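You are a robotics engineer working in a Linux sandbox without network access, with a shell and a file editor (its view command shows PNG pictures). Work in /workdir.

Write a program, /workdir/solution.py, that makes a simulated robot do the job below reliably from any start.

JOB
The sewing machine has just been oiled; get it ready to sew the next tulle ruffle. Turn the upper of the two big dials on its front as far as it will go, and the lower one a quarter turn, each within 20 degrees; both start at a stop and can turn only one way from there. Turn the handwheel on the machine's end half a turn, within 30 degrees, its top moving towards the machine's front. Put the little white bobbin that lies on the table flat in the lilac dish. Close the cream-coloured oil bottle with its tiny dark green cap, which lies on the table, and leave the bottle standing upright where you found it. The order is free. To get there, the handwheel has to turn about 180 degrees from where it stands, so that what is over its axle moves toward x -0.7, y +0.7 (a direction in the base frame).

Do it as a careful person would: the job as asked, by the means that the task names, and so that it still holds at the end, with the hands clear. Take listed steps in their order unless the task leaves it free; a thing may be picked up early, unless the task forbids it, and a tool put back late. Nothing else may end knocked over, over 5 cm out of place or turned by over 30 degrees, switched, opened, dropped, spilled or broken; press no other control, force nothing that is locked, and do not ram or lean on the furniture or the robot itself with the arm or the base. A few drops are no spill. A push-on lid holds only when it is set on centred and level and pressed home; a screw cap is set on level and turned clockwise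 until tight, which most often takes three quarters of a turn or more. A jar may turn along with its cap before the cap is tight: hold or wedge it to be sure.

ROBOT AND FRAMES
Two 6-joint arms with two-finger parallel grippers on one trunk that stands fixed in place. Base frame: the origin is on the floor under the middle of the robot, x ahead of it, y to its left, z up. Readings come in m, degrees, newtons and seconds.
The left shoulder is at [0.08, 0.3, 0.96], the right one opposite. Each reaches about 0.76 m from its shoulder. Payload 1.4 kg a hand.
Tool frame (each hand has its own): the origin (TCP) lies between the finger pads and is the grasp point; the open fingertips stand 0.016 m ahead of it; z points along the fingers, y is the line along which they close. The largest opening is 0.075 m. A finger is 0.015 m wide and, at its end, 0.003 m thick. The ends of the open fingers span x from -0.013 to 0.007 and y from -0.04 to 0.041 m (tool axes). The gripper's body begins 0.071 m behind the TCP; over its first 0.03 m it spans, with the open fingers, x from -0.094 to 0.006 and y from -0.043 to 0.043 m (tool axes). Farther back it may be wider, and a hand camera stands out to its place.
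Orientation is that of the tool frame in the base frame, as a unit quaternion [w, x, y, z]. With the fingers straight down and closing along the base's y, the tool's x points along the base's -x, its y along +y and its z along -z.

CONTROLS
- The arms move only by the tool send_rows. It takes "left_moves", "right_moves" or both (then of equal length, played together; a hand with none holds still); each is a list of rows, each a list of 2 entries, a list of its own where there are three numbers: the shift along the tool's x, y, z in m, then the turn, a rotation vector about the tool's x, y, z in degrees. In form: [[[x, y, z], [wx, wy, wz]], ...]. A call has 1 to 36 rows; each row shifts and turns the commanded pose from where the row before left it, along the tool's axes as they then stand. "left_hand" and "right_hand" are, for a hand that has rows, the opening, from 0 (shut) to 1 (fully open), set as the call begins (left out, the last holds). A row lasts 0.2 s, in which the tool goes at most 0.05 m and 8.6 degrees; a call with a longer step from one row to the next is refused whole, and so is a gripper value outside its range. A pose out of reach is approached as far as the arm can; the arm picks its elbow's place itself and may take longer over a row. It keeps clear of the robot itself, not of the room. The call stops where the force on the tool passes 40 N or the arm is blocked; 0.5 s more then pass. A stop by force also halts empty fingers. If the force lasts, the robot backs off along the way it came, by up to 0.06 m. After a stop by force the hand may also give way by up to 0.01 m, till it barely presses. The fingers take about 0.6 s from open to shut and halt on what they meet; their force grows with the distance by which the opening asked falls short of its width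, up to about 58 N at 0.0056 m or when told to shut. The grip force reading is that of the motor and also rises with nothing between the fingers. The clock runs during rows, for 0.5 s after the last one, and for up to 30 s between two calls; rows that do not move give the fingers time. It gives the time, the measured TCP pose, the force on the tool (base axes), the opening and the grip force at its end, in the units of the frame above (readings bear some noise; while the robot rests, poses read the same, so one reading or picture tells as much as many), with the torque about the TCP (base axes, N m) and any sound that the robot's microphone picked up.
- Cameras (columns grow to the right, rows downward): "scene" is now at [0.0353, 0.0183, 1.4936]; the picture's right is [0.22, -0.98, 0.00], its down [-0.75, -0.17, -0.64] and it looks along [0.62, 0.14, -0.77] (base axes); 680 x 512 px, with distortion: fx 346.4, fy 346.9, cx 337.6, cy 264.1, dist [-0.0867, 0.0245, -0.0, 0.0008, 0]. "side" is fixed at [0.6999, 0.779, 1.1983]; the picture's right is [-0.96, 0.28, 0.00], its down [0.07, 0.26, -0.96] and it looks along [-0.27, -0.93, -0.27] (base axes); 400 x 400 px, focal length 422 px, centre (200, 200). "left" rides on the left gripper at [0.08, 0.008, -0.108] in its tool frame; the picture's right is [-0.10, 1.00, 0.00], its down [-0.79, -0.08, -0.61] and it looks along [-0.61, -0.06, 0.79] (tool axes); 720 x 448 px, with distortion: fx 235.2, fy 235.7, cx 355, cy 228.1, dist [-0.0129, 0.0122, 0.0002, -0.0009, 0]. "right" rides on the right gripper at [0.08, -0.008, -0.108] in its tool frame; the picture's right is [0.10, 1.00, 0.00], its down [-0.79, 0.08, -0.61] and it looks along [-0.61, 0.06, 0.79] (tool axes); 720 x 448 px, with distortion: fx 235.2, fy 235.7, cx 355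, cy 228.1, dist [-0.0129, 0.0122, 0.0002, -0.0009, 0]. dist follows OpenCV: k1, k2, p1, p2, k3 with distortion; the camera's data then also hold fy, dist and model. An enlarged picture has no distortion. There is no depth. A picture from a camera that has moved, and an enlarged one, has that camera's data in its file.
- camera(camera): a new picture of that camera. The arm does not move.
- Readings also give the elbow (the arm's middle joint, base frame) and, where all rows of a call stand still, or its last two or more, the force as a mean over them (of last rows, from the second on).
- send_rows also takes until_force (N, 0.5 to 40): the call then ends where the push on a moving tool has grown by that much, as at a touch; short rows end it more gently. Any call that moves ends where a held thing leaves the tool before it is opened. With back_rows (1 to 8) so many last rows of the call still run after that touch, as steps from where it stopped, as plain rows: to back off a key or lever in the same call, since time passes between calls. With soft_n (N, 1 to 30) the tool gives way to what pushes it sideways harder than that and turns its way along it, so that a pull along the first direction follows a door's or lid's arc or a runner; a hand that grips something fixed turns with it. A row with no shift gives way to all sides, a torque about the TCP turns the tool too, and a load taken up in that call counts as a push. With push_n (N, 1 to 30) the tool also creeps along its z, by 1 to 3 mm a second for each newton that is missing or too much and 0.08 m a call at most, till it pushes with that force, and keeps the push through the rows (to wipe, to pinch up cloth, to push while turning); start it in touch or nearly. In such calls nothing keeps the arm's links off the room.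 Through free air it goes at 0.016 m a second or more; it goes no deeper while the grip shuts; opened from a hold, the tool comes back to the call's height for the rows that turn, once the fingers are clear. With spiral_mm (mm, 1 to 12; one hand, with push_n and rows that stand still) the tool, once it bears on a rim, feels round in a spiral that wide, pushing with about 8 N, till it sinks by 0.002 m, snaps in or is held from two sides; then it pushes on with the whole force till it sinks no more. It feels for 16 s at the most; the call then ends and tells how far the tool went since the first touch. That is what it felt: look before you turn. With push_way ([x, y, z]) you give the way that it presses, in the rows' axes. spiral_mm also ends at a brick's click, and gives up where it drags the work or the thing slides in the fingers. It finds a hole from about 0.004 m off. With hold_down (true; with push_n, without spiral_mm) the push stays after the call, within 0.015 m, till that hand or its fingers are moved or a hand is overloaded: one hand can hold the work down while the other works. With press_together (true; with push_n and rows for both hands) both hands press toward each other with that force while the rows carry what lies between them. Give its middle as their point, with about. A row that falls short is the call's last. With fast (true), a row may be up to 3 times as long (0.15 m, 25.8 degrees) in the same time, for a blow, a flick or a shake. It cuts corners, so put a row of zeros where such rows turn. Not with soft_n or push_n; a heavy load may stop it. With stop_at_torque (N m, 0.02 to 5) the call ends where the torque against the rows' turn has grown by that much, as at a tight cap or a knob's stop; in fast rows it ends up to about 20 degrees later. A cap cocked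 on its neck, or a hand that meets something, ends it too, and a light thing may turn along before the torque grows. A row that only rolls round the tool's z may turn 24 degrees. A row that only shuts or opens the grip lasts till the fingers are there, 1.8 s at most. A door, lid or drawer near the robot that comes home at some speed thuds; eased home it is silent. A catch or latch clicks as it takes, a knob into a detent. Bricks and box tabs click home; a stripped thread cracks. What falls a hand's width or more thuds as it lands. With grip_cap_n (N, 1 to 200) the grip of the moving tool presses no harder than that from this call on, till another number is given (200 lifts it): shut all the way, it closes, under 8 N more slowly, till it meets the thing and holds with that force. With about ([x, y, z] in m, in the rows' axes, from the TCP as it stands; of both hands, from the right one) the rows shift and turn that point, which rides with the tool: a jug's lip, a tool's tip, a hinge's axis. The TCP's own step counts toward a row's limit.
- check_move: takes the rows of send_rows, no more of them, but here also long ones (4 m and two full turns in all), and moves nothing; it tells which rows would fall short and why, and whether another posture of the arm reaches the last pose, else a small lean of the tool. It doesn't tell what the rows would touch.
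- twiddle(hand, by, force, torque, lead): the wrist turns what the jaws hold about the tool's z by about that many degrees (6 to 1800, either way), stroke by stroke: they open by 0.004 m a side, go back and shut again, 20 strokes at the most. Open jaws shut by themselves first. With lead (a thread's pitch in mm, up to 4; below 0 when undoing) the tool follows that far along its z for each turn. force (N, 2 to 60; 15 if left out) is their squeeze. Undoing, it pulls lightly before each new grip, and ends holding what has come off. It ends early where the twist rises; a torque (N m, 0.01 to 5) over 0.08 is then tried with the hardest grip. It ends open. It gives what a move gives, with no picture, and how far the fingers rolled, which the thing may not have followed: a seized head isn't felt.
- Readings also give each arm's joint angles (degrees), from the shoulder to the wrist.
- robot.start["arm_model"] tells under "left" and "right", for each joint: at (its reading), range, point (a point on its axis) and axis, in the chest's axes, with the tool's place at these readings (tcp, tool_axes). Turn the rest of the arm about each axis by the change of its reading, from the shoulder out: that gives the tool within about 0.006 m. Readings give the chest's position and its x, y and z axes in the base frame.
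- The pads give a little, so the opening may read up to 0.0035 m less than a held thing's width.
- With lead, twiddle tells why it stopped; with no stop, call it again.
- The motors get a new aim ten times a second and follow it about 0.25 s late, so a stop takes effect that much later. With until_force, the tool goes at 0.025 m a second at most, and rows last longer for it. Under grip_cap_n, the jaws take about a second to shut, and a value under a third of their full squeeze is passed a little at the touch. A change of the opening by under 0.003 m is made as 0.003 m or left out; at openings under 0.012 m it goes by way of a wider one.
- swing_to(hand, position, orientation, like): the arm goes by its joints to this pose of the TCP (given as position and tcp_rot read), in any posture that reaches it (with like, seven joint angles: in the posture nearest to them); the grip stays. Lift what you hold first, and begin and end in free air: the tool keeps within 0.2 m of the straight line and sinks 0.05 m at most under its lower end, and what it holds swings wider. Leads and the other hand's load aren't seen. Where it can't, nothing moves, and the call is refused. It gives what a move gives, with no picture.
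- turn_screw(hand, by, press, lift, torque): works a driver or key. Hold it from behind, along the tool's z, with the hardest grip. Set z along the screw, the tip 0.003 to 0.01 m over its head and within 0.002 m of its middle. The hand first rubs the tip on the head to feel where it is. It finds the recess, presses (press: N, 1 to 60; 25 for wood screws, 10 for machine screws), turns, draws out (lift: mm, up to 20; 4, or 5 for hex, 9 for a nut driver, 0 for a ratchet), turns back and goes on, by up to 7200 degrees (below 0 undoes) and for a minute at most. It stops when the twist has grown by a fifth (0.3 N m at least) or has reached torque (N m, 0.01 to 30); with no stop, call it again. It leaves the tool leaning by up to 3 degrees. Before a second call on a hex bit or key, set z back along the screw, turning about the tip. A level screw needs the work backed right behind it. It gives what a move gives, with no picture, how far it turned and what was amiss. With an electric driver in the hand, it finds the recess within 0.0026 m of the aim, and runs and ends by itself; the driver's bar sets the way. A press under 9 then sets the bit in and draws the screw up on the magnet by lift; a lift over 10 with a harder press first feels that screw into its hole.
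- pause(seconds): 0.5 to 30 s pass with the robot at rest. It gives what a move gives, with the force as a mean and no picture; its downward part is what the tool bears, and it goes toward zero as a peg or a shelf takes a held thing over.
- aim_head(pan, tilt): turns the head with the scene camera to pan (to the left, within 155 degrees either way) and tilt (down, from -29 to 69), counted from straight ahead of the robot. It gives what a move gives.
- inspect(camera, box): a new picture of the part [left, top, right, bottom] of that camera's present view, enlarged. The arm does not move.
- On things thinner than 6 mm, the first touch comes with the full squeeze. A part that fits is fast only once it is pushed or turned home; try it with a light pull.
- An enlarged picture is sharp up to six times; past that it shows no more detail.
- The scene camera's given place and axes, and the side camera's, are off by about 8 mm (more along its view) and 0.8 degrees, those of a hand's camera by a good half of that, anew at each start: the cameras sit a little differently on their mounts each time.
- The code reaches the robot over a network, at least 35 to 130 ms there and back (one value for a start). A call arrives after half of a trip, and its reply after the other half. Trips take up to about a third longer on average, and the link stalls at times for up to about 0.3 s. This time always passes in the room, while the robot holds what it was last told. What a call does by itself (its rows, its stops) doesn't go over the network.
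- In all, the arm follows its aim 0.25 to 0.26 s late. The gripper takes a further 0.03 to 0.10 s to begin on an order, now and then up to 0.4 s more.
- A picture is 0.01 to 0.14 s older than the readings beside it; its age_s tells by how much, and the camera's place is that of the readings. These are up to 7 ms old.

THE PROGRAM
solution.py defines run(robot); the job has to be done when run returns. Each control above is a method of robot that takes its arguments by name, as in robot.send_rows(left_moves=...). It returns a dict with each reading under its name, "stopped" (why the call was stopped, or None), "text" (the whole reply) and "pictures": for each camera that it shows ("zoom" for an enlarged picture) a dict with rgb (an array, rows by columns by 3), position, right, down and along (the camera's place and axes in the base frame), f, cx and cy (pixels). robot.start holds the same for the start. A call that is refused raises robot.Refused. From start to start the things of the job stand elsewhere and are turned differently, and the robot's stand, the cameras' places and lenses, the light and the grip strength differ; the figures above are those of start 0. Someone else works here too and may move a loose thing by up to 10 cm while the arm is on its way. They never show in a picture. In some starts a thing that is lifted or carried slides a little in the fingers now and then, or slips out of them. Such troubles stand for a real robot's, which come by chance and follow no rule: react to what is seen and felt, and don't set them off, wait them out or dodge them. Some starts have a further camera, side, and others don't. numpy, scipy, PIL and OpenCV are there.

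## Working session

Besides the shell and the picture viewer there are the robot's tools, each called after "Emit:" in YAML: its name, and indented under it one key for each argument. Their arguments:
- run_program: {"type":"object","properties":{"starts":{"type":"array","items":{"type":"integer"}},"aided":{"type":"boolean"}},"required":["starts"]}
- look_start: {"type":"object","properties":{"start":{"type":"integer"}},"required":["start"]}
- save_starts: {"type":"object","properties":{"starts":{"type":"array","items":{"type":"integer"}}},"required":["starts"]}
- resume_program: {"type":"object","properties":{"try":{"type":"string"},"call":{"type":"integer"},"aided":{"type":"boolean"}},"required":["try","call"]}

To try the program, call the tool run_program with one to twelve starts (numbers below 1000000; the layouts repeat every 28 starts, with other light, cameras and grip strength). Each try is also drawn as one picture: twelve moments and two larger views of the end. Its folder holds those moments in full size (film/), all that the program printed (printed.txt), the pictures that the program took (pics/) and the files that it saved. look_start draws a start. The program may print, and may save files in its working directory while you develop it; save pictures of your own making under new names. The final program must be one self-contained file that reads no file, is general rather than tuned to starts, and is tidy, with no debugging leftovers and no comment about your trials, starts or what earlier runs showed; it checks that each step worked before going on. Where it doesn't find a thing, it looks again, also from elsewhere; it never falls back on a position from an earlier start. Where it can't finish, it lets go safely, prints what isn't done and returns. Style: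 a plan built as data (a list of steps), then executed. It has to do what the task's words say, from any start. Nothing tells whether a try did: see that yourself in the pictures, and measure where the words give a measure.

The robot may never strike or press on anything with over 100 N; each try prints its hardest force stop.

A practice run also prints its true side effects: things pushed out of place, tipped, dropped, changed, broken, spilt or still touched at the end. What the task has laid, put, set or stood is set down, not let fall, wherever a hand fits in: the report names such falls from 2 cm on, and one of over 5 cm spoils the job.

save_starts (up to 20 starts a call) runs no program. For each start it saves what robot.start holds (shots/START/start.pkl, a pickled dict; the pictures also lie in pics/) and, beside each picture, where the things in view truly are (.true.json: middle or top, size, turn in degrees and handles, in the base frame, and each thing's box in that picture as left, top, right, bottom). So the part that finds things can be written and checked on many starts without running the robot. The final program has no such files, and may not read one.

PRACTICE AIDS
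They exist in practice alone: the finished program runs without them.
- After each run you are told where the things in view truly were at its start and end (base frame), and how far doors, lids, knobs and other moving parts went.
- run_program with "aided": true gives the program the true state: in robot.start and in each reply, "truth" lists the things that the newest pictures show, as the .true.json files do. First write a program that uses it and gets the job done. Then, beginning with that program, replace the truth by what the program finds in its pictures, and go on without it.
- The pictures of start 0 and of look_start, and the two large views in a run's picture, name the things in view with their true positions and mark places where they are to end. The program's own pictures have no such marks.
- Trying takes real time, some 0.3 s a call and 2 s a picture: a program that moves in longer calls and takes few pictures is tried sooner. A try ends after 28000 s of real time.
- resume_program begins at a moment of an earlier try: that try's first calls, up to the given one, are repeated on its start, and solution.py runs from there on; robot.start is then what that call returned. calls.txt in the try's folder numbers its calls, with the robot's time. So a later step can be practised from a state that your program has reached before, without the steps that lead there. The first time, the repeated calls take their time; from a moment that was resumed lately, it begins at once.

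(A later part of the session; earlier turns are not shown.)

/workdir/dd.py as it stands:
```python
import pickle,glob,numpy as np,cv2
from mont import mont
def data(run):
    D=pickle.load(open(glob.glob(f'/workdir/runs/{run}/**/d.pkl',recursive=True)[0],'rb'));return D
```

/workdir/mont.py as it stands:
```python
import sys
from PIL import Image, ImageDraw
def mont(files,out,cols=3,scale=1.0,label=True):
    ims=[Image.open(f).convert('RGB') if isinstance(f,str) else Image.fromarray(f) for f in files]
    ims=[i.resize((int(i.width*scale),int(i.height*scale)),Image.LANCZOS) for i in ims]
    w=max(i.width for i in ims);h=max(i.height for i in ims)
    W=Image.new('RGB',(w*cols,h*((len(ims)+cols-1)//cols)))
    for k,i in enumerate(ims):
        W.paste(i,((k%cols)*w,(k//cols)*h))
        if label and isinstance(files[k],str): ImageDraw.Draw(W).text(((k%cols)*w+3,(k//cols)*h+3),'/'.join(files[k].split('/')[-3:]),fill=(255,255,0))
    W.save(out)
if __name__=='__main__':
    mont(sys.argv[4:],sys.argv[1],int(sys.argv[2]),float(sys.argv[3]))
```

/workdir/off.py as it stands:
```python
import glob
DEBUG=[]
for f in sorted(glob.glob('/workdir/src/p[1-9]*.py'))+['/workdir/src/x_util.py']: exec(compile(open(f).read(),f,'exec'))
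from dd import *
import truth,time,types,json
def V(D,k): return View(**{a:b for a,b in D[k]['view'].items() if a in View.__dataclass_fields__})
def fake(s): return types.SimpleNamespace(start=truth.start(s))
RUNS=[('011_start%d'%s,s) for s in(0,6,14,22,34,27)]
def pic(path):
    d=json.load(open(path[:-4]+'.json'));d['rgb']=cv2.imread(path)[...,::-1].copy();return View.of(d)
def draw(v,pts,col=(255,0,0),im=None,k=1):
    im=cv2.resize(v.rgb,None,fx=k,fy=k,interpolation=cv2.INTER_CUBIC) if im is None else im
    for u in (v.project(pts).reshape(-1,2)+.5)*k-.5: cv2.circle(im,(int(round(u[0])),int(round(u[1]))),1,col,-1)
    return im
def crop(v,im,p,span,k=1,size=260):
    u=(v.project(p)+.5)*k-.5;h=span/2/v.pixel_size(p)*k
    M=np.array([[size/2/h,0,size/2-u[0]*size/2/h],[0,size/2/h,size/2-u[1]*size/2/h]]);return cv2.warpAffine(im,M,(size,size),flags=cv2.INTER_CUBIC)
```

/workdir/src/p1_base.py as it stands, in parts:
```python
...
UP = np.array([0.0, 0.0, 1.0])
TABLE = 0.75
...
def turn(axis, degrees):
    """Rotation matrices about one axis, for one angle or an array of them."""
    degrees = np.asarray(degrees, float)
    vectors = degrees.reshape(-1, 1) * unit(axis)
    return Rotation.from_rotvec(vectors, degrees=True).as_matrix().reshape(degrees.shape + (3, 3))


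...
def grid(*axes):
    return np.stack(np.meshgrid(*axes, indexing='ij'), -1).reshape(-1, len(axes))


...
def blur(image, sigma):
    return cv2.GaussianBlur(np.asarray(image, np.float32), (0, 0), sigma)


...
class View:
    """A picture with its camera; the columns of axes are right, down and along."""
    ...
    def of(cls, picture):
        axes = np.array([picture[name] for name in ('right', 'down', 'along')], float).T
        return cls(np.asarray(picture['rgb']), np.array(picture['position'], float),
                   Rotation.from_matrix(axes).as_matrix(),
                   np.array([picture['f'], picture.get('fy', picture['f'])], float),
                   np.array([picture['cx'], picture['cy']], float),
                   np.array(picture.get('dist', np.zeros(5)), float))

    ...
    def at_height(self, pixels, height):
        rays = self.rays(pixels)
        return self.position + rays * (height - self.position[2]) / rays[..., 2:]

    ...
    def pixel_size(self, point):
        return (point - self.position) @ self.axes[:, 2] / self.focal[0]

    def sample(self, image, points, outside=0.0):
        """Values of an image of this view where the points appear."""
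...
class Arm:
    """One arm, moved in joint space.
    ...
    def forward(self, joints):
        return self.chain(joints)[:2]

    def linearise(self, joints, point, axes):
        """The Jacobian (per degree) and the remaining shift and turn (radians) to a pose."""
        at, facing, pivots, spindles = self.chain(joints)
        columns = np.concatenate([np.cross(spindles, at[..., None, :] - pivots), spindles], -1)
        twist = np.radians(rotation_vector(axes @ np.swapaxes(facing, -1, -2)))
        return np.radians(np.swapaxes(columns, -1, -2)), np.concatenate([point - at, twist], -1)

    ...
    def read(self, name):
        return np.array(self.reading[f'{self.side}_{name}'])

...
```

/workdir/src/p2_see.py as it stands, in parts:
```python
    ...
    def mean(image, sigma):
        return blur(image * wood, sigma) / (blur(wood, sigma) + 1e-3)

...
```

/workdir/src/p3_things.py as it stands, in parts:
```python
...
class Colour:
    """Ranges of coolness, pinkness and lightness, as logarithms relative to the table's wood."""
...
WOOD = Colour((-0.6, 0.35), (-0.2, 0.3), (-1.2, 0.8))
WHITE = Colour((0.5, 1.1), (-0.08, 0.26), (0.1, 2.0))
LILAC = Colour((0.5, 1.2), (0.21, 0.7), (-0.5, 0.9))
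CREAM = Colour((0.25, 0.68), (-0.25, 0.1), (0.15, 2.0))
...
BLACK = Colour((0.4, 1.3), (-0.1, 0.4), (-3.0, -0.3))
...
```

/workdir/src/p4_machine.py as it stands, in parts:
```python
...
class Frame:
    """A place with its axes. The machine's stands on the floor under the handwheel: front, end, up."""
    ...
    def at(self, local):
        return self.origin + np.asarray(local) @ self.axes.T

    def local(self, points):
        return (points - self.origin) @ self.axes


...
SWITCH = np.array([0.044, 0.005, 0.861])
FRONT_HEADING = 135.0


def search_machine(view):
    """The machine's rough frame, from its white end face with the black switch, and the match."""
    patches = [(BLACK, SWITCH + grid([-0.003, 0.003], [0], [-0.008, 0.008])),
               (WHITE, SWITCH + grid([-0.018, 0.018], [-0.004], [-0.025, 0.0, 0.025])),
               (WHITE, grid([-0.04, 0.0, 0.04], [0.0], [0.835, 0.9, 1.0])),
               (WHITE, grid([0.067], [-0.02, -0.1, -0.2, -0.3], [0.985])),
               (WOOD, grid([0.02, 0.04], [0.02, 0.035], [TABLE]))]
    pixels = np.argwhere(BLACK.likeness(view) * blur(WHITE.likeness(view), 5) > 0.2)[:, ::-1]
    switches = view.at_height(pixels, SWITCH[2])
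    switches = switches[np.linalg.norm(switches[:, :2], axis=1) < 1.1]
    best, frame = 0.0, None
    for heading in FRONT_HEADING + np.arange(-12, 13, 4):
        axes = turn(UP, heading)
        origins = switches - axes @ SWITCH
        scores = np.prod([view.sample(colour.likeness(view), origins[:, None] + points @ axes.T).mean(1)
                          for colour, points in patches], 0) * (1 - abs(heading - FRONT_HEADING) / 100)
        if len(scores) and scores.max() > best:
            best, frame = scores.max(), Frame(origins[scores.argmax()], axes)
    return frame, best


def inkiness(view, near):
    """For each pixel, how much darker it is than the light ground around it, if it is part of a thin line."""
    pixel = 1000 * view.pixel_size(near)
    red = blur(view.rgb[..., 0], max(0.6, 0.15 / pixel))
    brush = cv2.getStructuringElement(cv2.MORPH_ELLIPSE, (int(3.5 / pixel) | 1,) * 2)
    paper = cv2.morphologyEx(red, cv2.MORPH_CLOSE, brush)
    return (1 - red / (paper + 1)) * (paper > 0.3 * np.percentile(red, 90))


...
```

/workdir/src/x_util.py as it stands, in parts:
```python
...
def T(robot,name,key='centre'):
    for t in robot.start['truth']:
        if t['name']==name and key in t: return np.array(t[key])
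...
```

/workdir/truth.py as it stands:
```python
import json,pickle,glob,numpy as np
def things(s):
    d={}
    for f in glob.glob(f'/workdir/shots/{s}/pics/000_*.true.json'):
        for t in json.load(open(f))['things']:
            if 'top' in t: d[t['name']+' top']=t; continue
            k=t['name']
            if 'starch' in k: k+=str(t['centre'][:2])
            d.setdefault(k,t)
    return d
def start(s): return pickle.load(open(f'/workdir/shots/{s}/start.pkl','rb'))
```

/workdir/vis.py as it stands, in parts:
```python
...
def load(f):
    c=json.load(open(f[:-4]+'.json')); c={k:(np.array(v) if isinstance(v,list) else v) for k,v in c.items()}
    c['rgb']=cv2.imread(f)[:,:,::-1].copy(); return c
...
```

Emit:
run_program:
  starts: [0]
  aided: true

```text
start 0: the program ran to its end; ended at 111 s after 80 calls; force stops 0; side effects: none; picture: runs/013_start0/film.png
truly, at the start (base frame, m): stitch length dial middle [0.772, 0.103, 0.971], turned to 0.0 degrees (shut 0.0, open 180.0); stitch pattern dial middle [0.77, 0.101, 0.873], turned to 0.0 degrees (shut 0.0, open 180.0); handwheel middle [0.769, -0.012, 0.964], turned to 0.0 degrees (shut 0.0, open 360.0); wound bobbin middle [0.441, 0.151, 0.756], turned -2.0 degrees; lilac dish top [0.396, 0.071, 0.754], turned -142.0 degrees; machine oil bottle middle [0.493, -0.135, 0.818], turned 40.0 degrees; starch spray bottle middle [0.627, -0.172, 0.865], turned 173.0 degrees; lilac dish middle [0.396, 0.071, 0.761], turned -142.0 degrees; starch spray trigger middle [0.63, -0.15, 0.94], turned to -0.0 degrees (shut 0.0, open 22.0); gathered tulle ruffle middle [0.681, 0.338, 0.78], its own corners [[0.586, 0.308, 0.751], [0.715, 0.427, 0.786], [0.722, 0.435, 0.812], [0.605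, 0.328, 0.816]], 44% lying open; starch spray bottle middle [0.709, -0.169, 0.865], turned 177.0 degrees; starch spray trigger middle [0.71, -0.148, 0.94], turned to -0.0 degrees (shut 0.0, open 22.0); sewing machine plug middle [0.272, 0.06, 0.668], turned -45.0 degrees; oil bottle cap middle [0.665, -0.085, 0.757], turned -135.0 degrees; flowered saucer middle [0.639, 0.029, 0.764], turned -135.0 degrees; power switch middle [0.746, 0.027, 0.861], turned to 14.0 degrees (shut -14.0, open 14.0)
truly, at the end (base frame, m): stitch length dial middle [0.772, 0.103, 0.971], turned to 0.0 degrees (shut 0.0, open 180.0); stitch pattern dial middle [0.77, 0.101, 0.873], turned to 0.0 degrees (shut 0.0, open 180.0); handwheel middle [0.769, -0.012, 0.964], turned to 0.0 degrees (shut 0.0, open 360.0); wound bobbin middle [0.441, 0.151, 0.756], turned -2.0 degrees; lilac dish top [0.396, 0.071, 0.754], turned -142.0 degrees; machine oil bottle middle [0.493, -0.135, 0.818], turned 40.0 degrees; lilac dish middle [0.396, 0.071, 0.761], turned -142.0 degrees; sewing machine plug middle [0.272, 0.06, 0.668], turned -45.0 degrees; gathered tulle ruffle middle [0.681, 0.338, 0.78], its own corners [[0.586, 0.308, 0.751], [0.715, 0.427, 0.786], [0.722, 0.435, 0.812], [0.605, 0.328, 0.816]], 44% lying open; starch spray trigger middle [0.63, -0.15, 0.94], turned to -0.0 degrees (shut 0.0, open 22.0); flowered saucer middle [0.639, 0.029, 0.764], turned -135.0 degrees; starch spray bottle middle [0.627, -0.172, 0.865], turned 173.0 degrees; starch spray trigger middle [0.71, -0.148, 0.94], turned to -0.0 degrees (shut 0.0, open 22.0); starch spray bottle middle [0.709, -0.169, 0.865], turned 177.0 degrees; power switch middle [0.746, 0.027, 0.861], turned to 14.0 degrees (shut -14.0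, open 14.0); tulle roll middle [0.615, -0.742, 1.22], turned -135.0 degrees
truly, parts that move: stitch length dial turns from 0 (shut) to 180 (open) degrees: 0 at the start, 0 to 0 on the way, 0 at the end; stitch pattern dial turns from 0 (shut) to 180 (open) degrees: 0 at the start, 0 to 0 on the way, 0 at the end; handwheel turns from 0 (shut) to 360 (open) degrees: 0 at the start, 0 to 0 on the way, 0 at the end; starch spray trigger turns from 0 (shut) to 22 (open) degrees: -0 at the start, -0 to -0 on the way, -0 at the end; starch spray trigger turns from 0 (shut) to 22 (open) degrees: -0 at the start, -0 to -0 on the way, -0 at the end; power switch turns from -14 (shut) to 14 (open) degrees: 14 at the start, 14 to 14 on the way, 14 at the end
4 -0.39 -2.4   1.44 -0.69]
[0, 0, -31] tip [335.2 332.3 752. ] F [-13.1  -1.3  25.5] dq [ 0.21  3.15 -0.28 -1.89  0.35  1.08]
[0, -12, -31] tip [335.1 329.8 751.6] F [-11.3   0.7  20.3] dq [ 0.26  2.51 -0.39 -0.93 -2.51  1.49]
[0, 0, -31] tip [335.3 332.  751.6] F [-11.9  -5.4  26.3] dq [-1.05  2.83 -0.37 -1.5  -1.77 -0.03]
[4, 0, -31] tip [335.3 332.1 751.6] F [-16.2  -4.1  27.8] dq [-0.93  3.39 -1.24 -1.23 -1.62  0.09]
[8, 0, -31] tip [334.2 332.2 750.1] F [-18.8  -5.2  30.5] dq [-0.83  3.58 -1.6  -1.91 -1.54  0.24]
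[0, 0, -31] tip [335.3 332.1 751.8] F [-12.2  -4.9  24.3] dq [-0.68  2.93 -0.36 -1.59 -1.14  0.27]
[-4, 0, -31] tip [335.1 332.  751.7] F [-8.9 -3.9 21.3] dq [-0.75  2.38 -0.02 -0.85 -1.17  0.23]
[-8, 0, -31] tip [334.8 332.3 751.6] F [-5.9 -3.  17. ] dq [-0.47  1.82  0.11  0.3  -0.8   0.17]
[0, 0, 0] tip [330.3 332.2 770.3] F [ 0.3 -1.6 -3.3] dq [-0.08 -0.42 -0.53  0.47 -0.34  0.25]
[0, 0, 30] tip [330.2 331.8 799.9] F [-0.7  0.2 -2.8] dq [-0.14 -0.31 -0.65  0.47 -0.31  0.23]
cal left [ 0.2  0.9 -5.6] [-0.5 -1.3  0.4 -0.2 -0.3 -2. ]
[0, 0, -20] tip [402.7 269.4 756.3] F [-0.1 -0.4  1.2] dq [-0.07  0.41  0.47 -0.74 -0.27  0.08]
[0, 0, -27] tip [402.8 269.  752.4] F [-0.5  0.1  4.8] dq [-0.14  1.03  0.47 -1.23 -0.25  0.08]
[0, 0, -31] tip [402.9 269.2 752.3] F [-3.3  0.3  9.5] dq [-0.09  1.72  0.64 -2.09 -0.24  0.09]
[0, 6, -31] tip [402.8 270.5 752.3] F [-0.8  0.2  9.1] dq [-0.28  1.77  0.31 -1.4   0.72 -0.88]
[0, 12, -31] tip [403.  271.9 751.9] F [-0.5 -1.5  6.3] dq [-0.62  1.7   0.08 -0.85  1.54 -0.8 ]
[0, 0, -31] tip [403.1 269.4 752. ] F [-2.   3.1  9. ] dq [ 0.6   1.71  0.32 -1.5   0.97 -0.1 ]
[0, -12, -31] tip [403.1 268.1 752.3] F [-1.4  4.3 10.2] dq [ 1.    1.98  0.36 -2.03 -1.58  0.23]
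[0, 0, -31] tip [403.2 270.5 752.1] F [-2.3 -1.2  7.9] dq [-0.08  1.91  0.19 -1.31 -0.74 -0.61]
[4, 0, -31] tip [403.3 270.4 752.1] F [-5.7  0.   8.3] dq [ 0.04  2.28 -0.42 -1.43 -0.48 -0.62]
[8, 0, -31] tip [403.4 270.2 752.2] F [-7.2  0.8 10.2] dq [ 0.01  2.44 -0.5  -2.29 -0.46 -0.66]
[0, 0, -31] tip [403.2 270.  752.2] F [-0.2  0.9  9.1] dq [ 0.05  1.7   0.62 -1.89 -0.36 -0.62]
[-4, 0, -31] tip [403.1 269.9 752. ] F [0.4 0.6 8.6] dq [ 0.08  1.57  0.58 -0.85 -0.27 -0.59]
[-8, 0, -31] tip [403.  269.5 751.9] F [0.2 0.8 6.7] dq [ 0.05  1.4   0.61  0.09 -0.23 -0.57]
[0, 0, 0] tip [396.5 269.6 767.2] F [-0.3 -0.1 -2.5] dq [-0.01 -0.57 -0.79  0.83 -0.22 -0.32]
[0, 0, 30] tip [396.6 270.1 797.6] F [-0.1  0.6 -1.8] dq [ 0.06 -0.4  -0.83  0.66 -0.24 -0.23]
```

```bash
cd /workdir && cat > t12.py <<'E'
from off import *
log=pickle.load(open(glob.glob('runs/013_start0/**/log.pkl',recursive=True)[0],'rb'));A=Arm(fake(0),'left')
X=[];Y=[]
for aim,q,F,Tq in log:
    J,_=A.linearise(q,*A.forward(q));X.append(aim-q);Y.append(-np.degrees(J).T@np.r_[F,Tq])
X=np.array(X);Y=np.array(Y)
for k in range(6):
    c=np.polyfit(X[:,k],Y[:,k],1);print(k,c.round(3),'rms',np.std(Y[:,k]-np.polyval(c,X[:,k])).round(3),'range',X[:,k].min().round(1),X[:,k].max().round(1))
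for x,y in zip(X,Y): print(x.round(2),y.round(2))
E
python3 t12.py
```

```text
0 [1.103 0.042] rms 0.223 range -1.0 1.0
1 [1.279 0.007] rms 0.501 range -0.6 3.6
2 [1.726 0.12 ] rms 0.489 range -1.6 0.6
3 [ 0.149 -0.049] rms 0.391 range -2.7 0.8
4 [0.138 0.04 ] rms 0.221 range -2.5 1.5
5 [ 0.162 -0.015] rms 0.075 range -0.9 1.5
[ 0.1   0.55  0.24 -0.85  0.25  0.06] [ 0.11  0.57  0.35  0.13 -0.13  0.05]
[ 0.1   1.83  0.23 -1.8   0.11  0.1 ] [ 0.14  2.59  0.1   0.   -0.27  0.06]
[ 0.18  3.12  0.08 -2.66  0.11  0.17] [-0.11  4.56 -0.02 -0.03 -0.31  0.03]
[-0.77  3.23 -0.16 -2.44  0.24 -0.28] [-1.15  4.38 -0.69 -0.33  0.3  -0.09]
[-1.02  3.44 -0.39 -2.4   1.44 -0.69] [-1.37  4.51 -1.08 -0.48  0.51 -0.2 ]
[ 0.21  3.15 -0.28 -1.89  0.35  1.08] [-0.08  3.75 -1.12 -0.53 -0.28  0.17]
[ 0.26  2.51 -0.39 -0.93 -2.51  1.49] [ 0.37  2.84 -1.31 -0.58 -0.73  0.31]
[-1.05  2.83 -0.37 -1.5  -1.77 -0.03] [-1.04  4.22 -0.42 -0.14  0.12 -0.1 ]
[-0.93  3.39 -1.24 -1.23 -1.62  0.09] [-0.5   3.91 -1.93 -0.79 -0.23 -0.07]
[-0.83  3.58 -1.6  -1.91 -1.54  0.24] [-0.75  4.09 -2.62 -1.16 -0.13 -0.04]
[-0.68  2.93 -0.36 -1.59 -1.14  0.27] [-0.88  3.61 -0.98 -0.45  0.03 -0.04]
[-0.75  2.38 -0.02 -0.85 -1.17  0.23] [-0.73  3.54 -0.03  0.08  0.02 -0.05]
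[-0.47  1.82  0.11  0.3  -0.8   0.17] [-0.58  3.05  0.51  0.38 -0.03 -0.02]
[-0.08 -0.42 -0.53  0.47 -0.34  0.25] [-0.41 -0.71 -0.55 -0.18  0.33 -0.11]
[-0.14 -0.31 -0.65  0.47 -0.31  0.23] [ 0.07 -0.78 -1.   -0.39 -0.02  0.03]
[-0.07  0.41  0.47 -0.74 -0.27  0.08] [-0.12  0.32  0.16 -0.03  0.09 -0.05]
[-0.14  1.03  0.47 -1.23 -0.25  0.08] [ 0.01  1.4   0.71  0.02  0.05 -0.01]
[-0.09  1.72  0.64 -2.09 -0.24  0.09] [-0.02  2.41  0.51 -0.41  0.13 -0.07]
[-0.28  1.77  0.31 -1.4   0.72 -0.88] [ 0.08  2.67  1.4   0.07  0.14 -0.08]
[-0.62  1.7   0.08 -0.85  1.54 -0.8 ] [-0.44  1.84  0.97  0.04  0.36 -0.15]
[ 0.6   1.71  0.32 -1.5   0.97 -0.1 ] [ 0.91  2.52  0.97 -0.1  -0.21  0.08]
[ 1.    1.98  0.36 -2.03 -1.58  0.23] [ 1.29  3.03  1.45  0.1  -0.45  0.21]
[-0.08  1.91  0.19 -1.31 -0.74 -0.61] [-0.4   1.98  0.52 -0.33  0.33 -0.21]
[ 0.04  2.28 -0.42 -1.43 -0.48 -0.62] [-0.15  1.63 -0.7  -0.96  0.16 -0.17]
[ 0.01  2.44 -0.5  -2.29 -0.46 -0.66] [ 0.04  1.93 -0.99 -1.3   0.06 -0.17]
[ 0.05  1.7   0.62 -1.89 -0.36 -0.62] [ 0.31  2.8   1.66  0.22  0.01 -0.01]
[ 0.08  1.57  0.58 -0.85 -0.27 -0.59] [ 0.28  2.75  1.83  0.37  0.05 -0.05]
[ 0.05  1.4   0.61  0.09 -0.23 -0.57] [ 0.31  2.1   1.37  0.27 -0.07  0.  ]
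[-0.01 -0.57 -0.79  0.83 -0.22 -0.32] [-0.03 -0.81 -0.61 -0.12 -0.03 -0.01]
[ 0.06 -0.4  -0.83  0.66 -0.24 -0.23] [ 0.27 -0.56 -0.44 -0.07 -0.12 -0.05]
```

```bash
cd /workdir && python3 mont.py pics/m.png 3 0.75 runs/003_start0/pics/00{1,2,3,4,5,6,7,8}_zoom.png runs/004_start0/pics/005_zoom.png runs/004_start0/pics/009_zoom.png runs/004_start0/pics/030_zoom.png runs/004_start0/pics/013_left.png
```

```text
(no output)
```

View /workdir/pics/m.png

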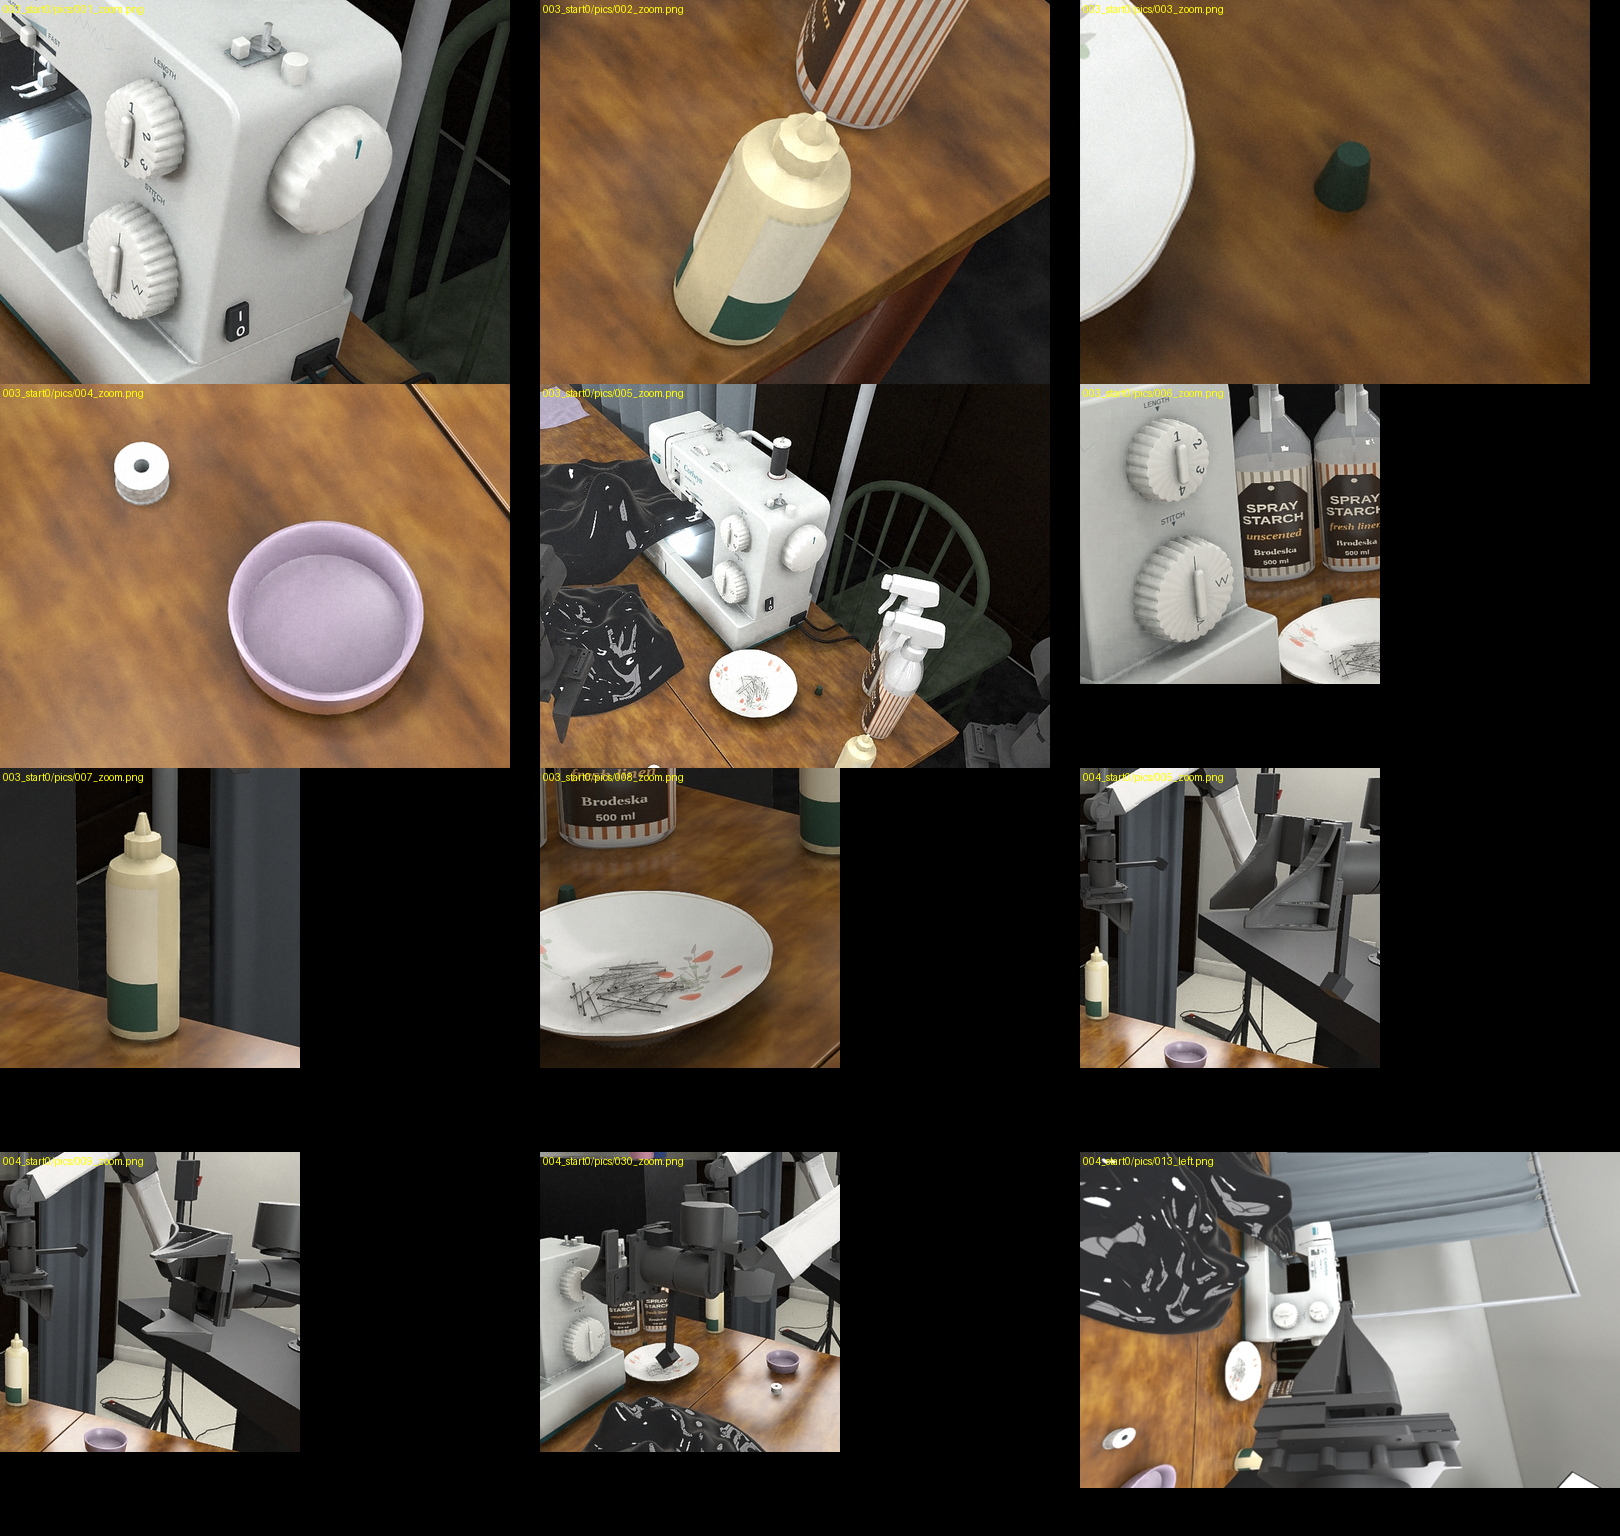

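```bash
cd /workdir && python3 - <<'E'
p='/workdir/src/p4_machine.py';s=open(p).read()
a=s.index("def search_machine");b=s.index("def inkiness")
s=s[:a]+'''def match_patches(view, patches, origins, axes):
    """How well all patches of a model, each a colour with points, match at each of some origins."""
    scores = np.ones(len(origins))
    for likeness, points in patches:
        alive = scores > 0.02
        scores[alive] *= view.sample(likeness, origins[alive, None] + points @ axes.T).mean(1)
    return scores


def search_machine(view):
    """The machine's rough frame, from its white end face with the black switch, and the match."""
    black, white = BLACK.likeness(view), WHITE.likeness(view)
    patches = [(black, SWITCH + grid([-0.003, 0.003], [0], [-0.008, 0.008])),
               (white, SWITCH + grid([-0.018, 0.018], [-0.004], [-0.025, 0.0, 0.025])),
               (white, grid([-0.04, 0.0, 0.04], [0.0], [0.835, 0.9, 1.0])),
               (white, grid([0.067], [-0.02, -0.1, -0.2, -0.3], [0.985])),
               (WOOD.likeness(view), grid([0.02, 0.04], [0.02, 0.035], [TABLE]))]
    switches = view.at_height(np.argwhere(black * blur(white, 0.015 / view.pixel_size(WORKSPACE)) > 0.2)[:, ::-1], SWITCH[2])
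    switches = switches[np.linalg.norm(switches[:, :2], axis=1) < 1.1]
    best, frame = 0.0, None
    for heading in FRONT_HEADING + np.arange(-12, 13, 4):
        axes = turn(UP, heading)
        scores = match_patches(view, patches, switches - axes @ SWITCH, axes) * (1 - abs(heading - FRONT_HEADING) / 100)
        if len(scores) and scores.max() > best:
            best, frame = scores.max(), Frame(switches[scores.argmax()] - axes @ SWITCH, axes)
    return frame, best


def search_sprays(view, machine):
    """Frames of the spray bottles near the machine, from their white heads; x is the way they spray."""
    white = WHITE.likeness(view)
    pale = np.maximum(white, GREY.likeness(view))
    patches = [(white, grid([-0.02, 0.0, 0.02, 0.035], [0.0], [0.966, 0.976])),
               (white, grid([0.0], [0.0], [0.935, 0.945])),
               (pale, grid([-0.008, 0.008], [0.0], [0.89, 0.905])),
               (1 - white, grid([-0.04], [0.0], [0.95, 0.965, 0.98])),
               (1 - white, grid([0.062], [0.0], [0.965, 0.98])),
               (1 - white, grid([-0.02, 0.03], [0.0], [1.0]))]
    origins = machine.at(grid(np.arange(-0.25, 0.3, 0.003), np.arange(0.06, 0.45, 0.003), [0.0]))
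    headings = np.arange(0, 360, 10)
    scores = np.array([match_patches(view, patches, origins, turn(UP, heading)) for heading in headings])
    found = []
    while scores.max() > 0.25:
        k, best = np.unravel_index(scores.argmax(), scores.shape)
        found.append(Frame(origins[best], turn(UP, headings[k])))
        print(scores.max().round(2), end=' ')
        scores[:, np.linalg.norm(origins - origins[best], axis=1) < 0.055] = 0
    return found


'''+s[b:]
s=s.replace("FRONT_HEADING = 135.0\n","FRONT_HEADING = 135.0\nWORKSPACE = np.array([0.42, 0.08, TABLE])\n")
open(p,'w').write(s)
p='/workdir/src/p3_things.py';s=open(p).read()
s=s.replace("LILAC = Colour","GREY = Colour((0.5, 1.1), (-0.08, 0.26), (-0.5, 0.6))\nLILAC = Colour")
open(p,'w').write(s)
E
cat > t13.py <<'E'
from off import *
ims=[]
for s in range(0,40):
    v=View.of(truth.start(s)['pictures']['scene']);M=Frame(np.array(truth.things(s)['handwheel']['pivot'])*[1,1,0],turn(UP,135));t=time.time()
    F=search_sprays(v,M)
    print(s,[(M.local(f.origin)[:2].round(3).tolist(),int(np.degrees(np.arctan2(f.axes[1,0],f.axes[0,0])))) for f in F],round(time.time()-t,1))
    if s in(0,1,5,7,26,27):
        im=None
        for f in F: im=draw(v,f.at(grid([-.04,-.02,0,.02,.035,.062],[0],[.97])),im=im,k=4)
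        if im is not None: ims.append(crop(v,im,M.at([-.04,.2,.9]),.3,4,500))
mont(ims,'pics/m.png',3)
E
python3 t13.py
```

```text
1.0 1.0 1.0 0.79 0.77 0.77 0.56 0.49 0.41 0.28 0.28 0 [([-0.088, 0.189], 59), ([-0.016, 0.225], -109), ([0.227, 0.162], -59), ([0.284, 0.447], -120), ([0.179, 0.198], -160), ([-0.241, 0.435], -69), ([0.014, 0.282], 109), ([0.173, 0.345], 170), ([0.299, 0.39], 130), ([-0.1, 0.135], 150), ([-0.067, 0.246], 180)] 0.9
1.0 1.0 0.95 0.86 0.73 0.72 0.65 0.47 1 [([-0.085, 0.165], 70), ([-0.031, 0.225], 70), ([0.176, 0.15], -69), ([0.275, 0.393], -30), ([0.218, 0.402], 109), ([0.176, 0.447], -90), ([0.128, 0.189], -149), ([0.014, 0.261], 59)] 0.9
1.0 1.0 1.0 0.82 0.71 0.65 0.49 0.38 0.38 0.28 2 [([-0.076, 0.192], 59), ([-0.016, 0.24], 70), ([0.224, 0.174], -69), ([-0.223, 0.414], -69), ([0.179, 0.213], -160), ([0.299, 0.405], 130), ([0.293, 0.339], 59), ([0.02, 0.285], 109), ([-0.088, 0.138], 150), ([0.254, 0.447], 140)] 0.8
1.0 1.0 1.0 0.85 0.74 0.69 0.5 0.38 0.36 0.35 3 [([-0.1, 0.168], 59), ([-0.028, 0.207], -109), ([0.215, 0.147], -69), ([0.281, 0.444], -120), ([0.299, 0.384], 130), ([0.17, 0.186], -160), ([0.287, 0.33], 119), ([-0.001, 0.264], 70), ([-0.079, 0.228], 180), ([-0.112, 0.114], 150)] 0.8
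1.0 1.0 0.92 0.75 0.73 0.7 0.69 0.4 0.27 4 [([-0.094, 0.156], 59), ([-0.046, 0.21], 80), ([0.215, 0.15], -59), ([0.266, 0.447], -109), ([-0.244, 0.393], -69), ([0.164, 0.186], -160), ([0.287, 0.39], 130), ([0.014, 0.252], 50), ([0.254, 0.279], 150)] 0.8
1.0 1.0 0.99 0.96 0.83 0.78 0.61 0.47 0.44 0.38 0.31 5 [([-0.085, 0.183], 40), ([0.203, 0.138], -59), ([-0.022, 0.207], -100), ([0.299, 0.381], 109), ([0.218, 0.411], -120), ([0.155, 0.171], -149), ([-0.085, 0.126], 150), ([0.02, 0.255], 50), ([0.161, 0.309], -160), ([0.293, 0.444], 9), ([-0.133, 0.153], -170)] 0.8
1.0 1.0 0.96 0.84 0.81 0.68 0.66 0.38 0.3 6 [([-0.079, 0.159], 59), ([-0.019, 0.216], 59), ([0.224, 0.147], -69), ([-0.223, 0.39], -69), ([0.272, 0.444], -120), ([0.179, 0.186], -160), ([0.299, 0.384], 130), ([0.035, 0.252], 50), ([0.176, 0.303], 180)] 0.8
1.0 1.0 1.0 0.91 0.8 0.79 0.5 0.44 0.39 0.28 7 [([-0.076, 0.171], 59), ([0.2, 0.138], -59), ([-0.022, 0.216], 80), ([0.275, 0.378], 109), ([0.149, 0.174], -149), ([0.206, 0.408], -109), ([0.026, 0.252], 50), ([0.179, 0.249], 170), ([0.254, 0.435], 19), ([-0.088, 0.117], 150)] 0.8
1.0 1.0 0.99 0.83 0.78 0.77 0.44 0.35 0.3 0.3 8 [([-0.076, 0.18], 59), ([-0.01, 0.219], -90), ([0.209, 0.153], -59), ([0.296, 0.393], 109), ([0.158, 0.186], -149), ([0.233, 0.426], -109), ([0.014, 0.27], 109), ([0.284, 0.447], -170), ([0.254, 0.273], 140), ([-0.088, 0.126], 150)] 0.9
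1.0 1.0 0.97 0.81 0.79 0.76 0.49 0.47 0.46 0.39 9 [([-0.088, 0.168], 50), ([-0.019, 0.207], -100), ([0.191, 0.138], -80), ([0.281, 0.387], 109), ([0.206, 0.417], -120), ([0.149, 0.174], -149), ([0.278, 0.246], -120), ([0.02, 0.252], 50), ([-0.085, 0.111], 160), ([0.293, 0.441], 0)] 0.8
1.0 1.0 1.0 0.93 0.83 0.82 0.47 0.38 0.31 10 [([-0.085, 0.177], 59), ([0.2, 0.144], -69), ([-0.022, 0.216], -90), ([0.299, 0.387], 109), ([0.155, 0.18], -149), ([0.221, 0.417], -120), ([0.02, 0.261], 50), ([0.29, 0.447], 9), ([0.188, 0.225], 140)] 0.8
1.0 1.0 0.98 0.83 0.81 0.8 0.48 0.42 0.38 11 [([-0.082, 0.189], 50), ([0.2, 0.147], -69), ([-0.022, 0.213], -109), ([0.221, 0.417], -120), ([0.299, 0.387], 109), ([0.158, 0.195], -160), ([0.02, 0.261], 50), ([-0.082, 0.132], 160), ([0.296, 0.444], 0)] 0.8
1.0 0.97 0.96 0.85 0.75 0.75 0.5 0.4 0.29 12 [([-0.091, 0.171], 70), ([0.188, 0.144], -59), ([-0.034, 0.225], 80), ([0.254, 0.387], 109), ([0.191, 0.417], -100), ([0.134, 0.177], -149), ([0.011, 0.261], 50), ([0.245, 0.444], 9), ([0.185, 0.327], 160)] 0.8
1.0 1.0 0.99 0.81 0.75 0.53 0.48 0.4 0.37 13 [([-0.103, 0.15], 59), ([-0.028, 0.192], -109), ([0.197, 0.117], -69), ([0.239, 0.402], -109), ([0.281, 0.366], 119), ([0.149, 0.21], 150), ([0.011, 0.24], 50), ([-0.073, 0.225], 170), ([0.29, 0.441], 19)] 0.8
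1.0 1.0 0.97 0.76 0.74 0.73 0.5 0.5 0.32 14 [([-0.058, 0.186], 59), ([-0.01, 0.237], 70), ([0.194, 0.153], -69), ([0.266, 0.402], 100), ([0.149, 0.192], -149), ([0.203, 0.432], -100), ([0.164, 0.258], 170), ([0.038, 0.267], 59), ([-0.064, 0.129], 160)] 0.8
1.0 1.0 1.0 0.8 0.78 0.74 0.65 0.58 0.5 0.38 0.26 15 [([-0.076, 0.195], 50), ([-0.016, 0.237], 70), ([0.188, 0.156], -69), ([0.143, 0.192], -149), ([0.182, 0.426], -120), ([0.281, 0.399], 180), ([0.227, 0.384], 130), ([-0.07, 0.138], 160), ([0.251, 0.447], 9), ([0.026, 0.273], 50), ([0.203, 0.276], 160)] 0.8
1.0 1.0 1.0 0.78 0.75 0.72 0.69 0.4 0.38 0.33 16 [([-0.067, 0.189], 50), ([-0.004, 0.234], 70), ([0.227, 0.162], -69), ([-0.214, 0.408], -69), ([0.284, 0.447], -109), ([0.185, 0.204], -160), ([0.299, 0.393], 130), ([0.287, 0.306], -160), ([-0.07, 0.132], 150), ([0.041, 0.267], 40)] 0.8
1.0 1.0 0.99 0.81 0.75 0.75 0.58 0.5 0.49 0.37 17 [([-0.067, 0.189], 50), ([0.215, 0.153], -59), ([-0.007, 0.216], -100), ([0.227, 0.423], -120), ([0.275, 0.378], 130), ([0.167, 0.186], -149), ([0.224, 0.354], -170), ([0.296, 0.429], 29), ([0.035, 0.264], 50), ([-0.076, 0.132], 150)] 0.8
1.0 0.99 0.95 0.94 0.84 0.74 0.48 0.41 0.38 0.32 18 [([-0.091, 0.174], 59), ([0.191, 0.135], -69), ([-0.028, 0.204], -109), ([0.29, 0.381], 109), ([0.206, 0.408], -120), ([0.146, 0.171], -149), ([0.014, 0.255], 50), ([0.218, 0.315], 119), ([0.293, 0.438], 0), ([-0.103, 0.12], 150)] 0.8
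1.0 1.0 1.0 0.8 0.76 0.63 0.48 0.47 0.38 0.35 0.32 0.26 19 [([-0.082, 0.192], 50), ([-0.019, 0.222], -100), ([0.23, 0.168], -59), ([0.29, 0.447], -120), ([0.182, 0.198], -160), ([-0.232, 0.441], -69), ([0.299, 0.39], 130), ([0.293, 0.315], 150), ([0.011, 0.276], 59), ([-0.094, 0.138], 150), ([-0.067, 0.249], 170), ([0.182, 0.114], -80)] 0.7
1.0 1.0 0.99 0.76 0.74 0.72 0.66 0.39 0.38 0.33 20 [([-0.079, 0.183], 50), ([-0.016, 0.216], -109), ([0.221, 0.162], -69), ([0.176, 0.198], -160), ([0.284, 0.447], -109), ([-0.226, 0.426], -69), ([0.296, 0.39], 130), ([0.008, 0.267], 109), ([-0.091, 0.129], 150), ([0.293, 0.294], 160)] 0.7
1.0 1.0 1.0 0.94 0.81 0.8 0.49 0.32 21 [([-0.094, 0.156], 70), ([-0.025, 0.204], -100), ([0.197, 0.132], -59), ([0.281, 0.378], 109), ([0.215, 0.405], -100), ([0.146, 0.168], -149), ([0.014, 0.249], 50), ([0.197, 0.24], 160)] 0.8
1.0 1.0 1.0 0.81 0.8 0.79 0.5 0.49 0.45 0.37 22 [([-0.079, 0.189], 50), ([0.2, 0.153], -69), ([-0.031, 0.228], 80), ([0.29, 0.393], 109), ([0.155, 0.186], -149), ([0.215, 0.426], -120), ([-0.079, 0.132], 160), ([0.023, 0.264], 50), ([0.17, 0.261], -160), ([0.269, 0.444], 19)] 0.8
1.0 1.0 1.0 0.81 0.79 0.69 0.54 0.47 0.36 0.26 23 [([-0.07, 0.174], 50), ([0.002, 0.219], -100), ([0.23, 0.156], -69), ([0.293, 0.444], -120), ([-0.241, 0.408], -69), ([0.185, 0.189], -160), ([-0.049, 0.24], 170), ([0.299, 0.333], 119), ([0.023, 0.27], 89), ([-0.088, 0.12], 150)] 0.7
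1.0 1.0 0.95 0.79 0.75 0.74 0.71 0.51 0.45 0.38 24 [([-0.091, 0.168], 50), ([-0.037, 0.219], 70), ([0.215, 0.15], -69), ([-0.235, 0.399], -69), ([0.281, 0.447], -109), ([0.299, 0.39], 130), ([0.17, 0.189], -160), ([0.287, 0.285], -149), ([0.008, 0.267], 109), ([-0.103, 0.114], 150)] 0.8
1.0 1.0 1.0 0.85 0.73 0.52 0.48 0.41 0.38 25 [([-0.076, 0.177], 50), ([-0.013, 0.207], -100), ([0.224, 0.147], -69), ([0.287, 0.441], -120), ([0.182, 0.186], -160), ([0.299, 0.378], 130), ([0.293, 0.258], 150), ([0.02, 0.267], 109), ([-0.088, 0.123], 150)] 0.8
1.0 1.0 0.96 0.8 0.79 0.76 0.73 0.7 0.44 0.31 26 [([-0.082, 0.183], 50), ([0.176, 0.132], -69), ([-0.028, 0.204], -109), ([0.134, 0.171], -149), ([0.173, 0.387], -120), ([0.254, 0.363], 119), ([0.185, 0.444], 19), ([-0.007, 0.261], 0), ([-0.088, 0.126], 160), ([0.167, 0.3], -140)] 0.8
1.0 1.0 0.99 0.89 0.84 0.77 0.55 0.55 0.41 0.26 27 [([-0.094, 0.186], 50), ([0.176, 0.141], -69), ([-0.034, 0.213], -100), ([0.248, 0.375], 119), ([0.131, 0.177], -149), ([0.17, 0.408], -120), ([-0.019, 0.267], 0), ([-0.094, 0.129], 150), ([0.131, 0.309], -160), ([-0.142, 0.159], -170)] 0.7
1.0 1.0 0.98 0.8 0.75 0.74 0.66 0.39 0.3 28 [([-0.073, 0.177], 59), ([-0.01, 0.231], 70), ([0.224, 0.156], -69), ([-0.226, 0.408], -69), ([0.182, 0.198], -160), ([0.281, 0.447], -109), ([0.299, 0.393], 130), ([0.026, 0.276], 109), ([-0.085, 0.123], 150)] 0.8
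1.0 1.0 0.97 0.87 0.87 0.75 0.62 0.57 0.34 29 [([-0.025, 0.234], 59), ([-0.082, 0.168], 70), ([0.152, 0.165], 109), ([0.272, 0.396], -30), ([0.215, 0.393], 130), ([0.176, 0.447], -100), ([0.206, 0.147], -170), ([0.236, 0.444], 150), ([0.02, 0.267], 59)] 0.8
1.0 1.0 0.99 0.72 0.72 0.66 0.46 0.38 0.36 0.34 0.32 30 [([-0.094, 0.186], 50), ([-0.019, 0.228], -90), ([0.215, 0.162], -69), ([-0.241, 0.42], -69), ([0.17, 0.198], -160), ([0.296, 0.402], 119), ([0.266, 0.327], 150), ([0.017, 0.27], 40), ([-0.106, 0.132], 150), ([0.254, 0.444], 119), ([-0.073, 0.24], 180)] 0.8
1.0 1.0 0.99 0.8 0.79 0.69 0.46 0.45 0.41 31 [([-0.073, 0.165], 59), ([-0.022, 0.216], 80), ([0.239, 0.153], -59), ([0.296, 0.444], -120), ([-0.247, 0.384], -69), ([0.188, 0.186], -160), ([0.299, 0.387], 119), ([0.299, 0.324], 130), ([0.023, 0.264], 109)] 0.8
1.0 1.0 1.0 0.76 0.76 0.71 0.69 0.38 0.35 0.33 0.31 32 [([-0.079, 0.171], 59), ([-0.007, 0.213], -90), ([0.227, 0.153], -69), ([-0.232, 0.402], -69), ([0.275, 0.447], -120), ([0.182, 0.189], -160), ([0.299, 0.39], 130), ([0.02, 0.264], 89), ([0.269, 0.282], 150), ([-0.091, 0.117], 150), ([-0.061, 0.225], 180)] 0.7
1.0 1.0 0.99 0.87 0.85 0.78 0.5 0.47 0.4 0.38 33 [([-0.088, 0.186], 50), ([0.206, 0.144], -59), ([-0.022, 0.213], -100), ([0.218, 0.414], -120), ([0.299, 0.387], 109), ([0.155, 0.177], -149), ([0.02, 0.261], 50), ([0.161, 0.315], -160), ([-0.085, 0.129], 160), ([0.299, 0.444], 0)] 0.8
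1.0 1.0 0.98 0.8 0.73 0.39 0.32 0.32 0.27 34 [([-0.088, 0.177], 59), ([-0.04, 0.228], 80), ([0.218, 0.165], -69), ([0.299, 0.405], 130), ([0.173, 0.207], -160), ([0.02, 0.27], 50), ([-0.1, 0.123], 150), ([-0.25, 0.402], -59), ([0.251, 0.447], 140)] 0.8
1.0 1.0 0.99 0.93 0.75 0.75 0.5 0.49 0.49 0.43 35 [([-0.091, 0.171], 50), ([0.188, 0.132], -69), ([-0.025, 0.204], -100), ([0.272, 0.375], 109), ([0.143, 0.165], -149), ([0.212, 0.408], -100), ([-0.088, 0.114], 160), ([0.173, 0.447], 180), ([0.011, 0.246], 50), ([0.179, 0.261], 150)] 0.8
1.0 1.0 1.0 0.8 0.8 0.75 0.48 0.46 0.38 0.28 36 [([-0.079, 0.189], 50), ([0.203, 0.144], -69), ([-0.016, 0.216], -100), ([0.227, 0.417], -120), ([0.161, 0.183], -149), ([0.299, 0.384], 119), ([0.026, 0.264], 40), ([0.257, 0.276], 119), ([-0.091, 0.135], 140), ([0.293, 0.444], -160)] 0.8
1.0 1.0 0.99 0.81 0.8 0.75 0.47 0.44 0.38 37 [([-0.082, 0.171], 59), ([0.203, 0.138], -69), ([-0.019, 0.204], -100), ([0.218, 0.414], -120), ([0.299, 0.381], 109), ([0.158, 0.174], -149), ([0.026, 0.255], 50), ([0.284, 0.249], -120), ([0.296, 0.447], 9)] 0.8
1.0 1.0 1.0 0.92 0.82 0.72 0.56 0.43 0.38 38 [([-0.082, 0.183], 50), ([-0.016, 0.216], -100), ([0.194, 0.144], -69), ([0.287, 0.387], 109), ([0.212, 0.417], -120), ([0.149, 0.18], -149), ([-0.079, 0.126], 160), ([0.02, 0.258], 50), ([0.284, 0.444], 0)] 0.8
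1.0 1.0 1.0 0.92 0.8 0.75 0.55 0.4 0.4 0.38 0.29 39 [([-0.073, 0.186], 50), ([-0.013, 0.228], 70), ([0.2, 0.147], -69), ([0.29, 0.39], 109), ([0.212, 0.42], -120), ([0.155, 0.183], -149), ([-0.07, 0.129], 150), ([0.032, 0.261], 50), ([0.152, 0.264], 180), ([0.29, 0.447], 0), ([0.158, 0.102], -69)] 0.8
```

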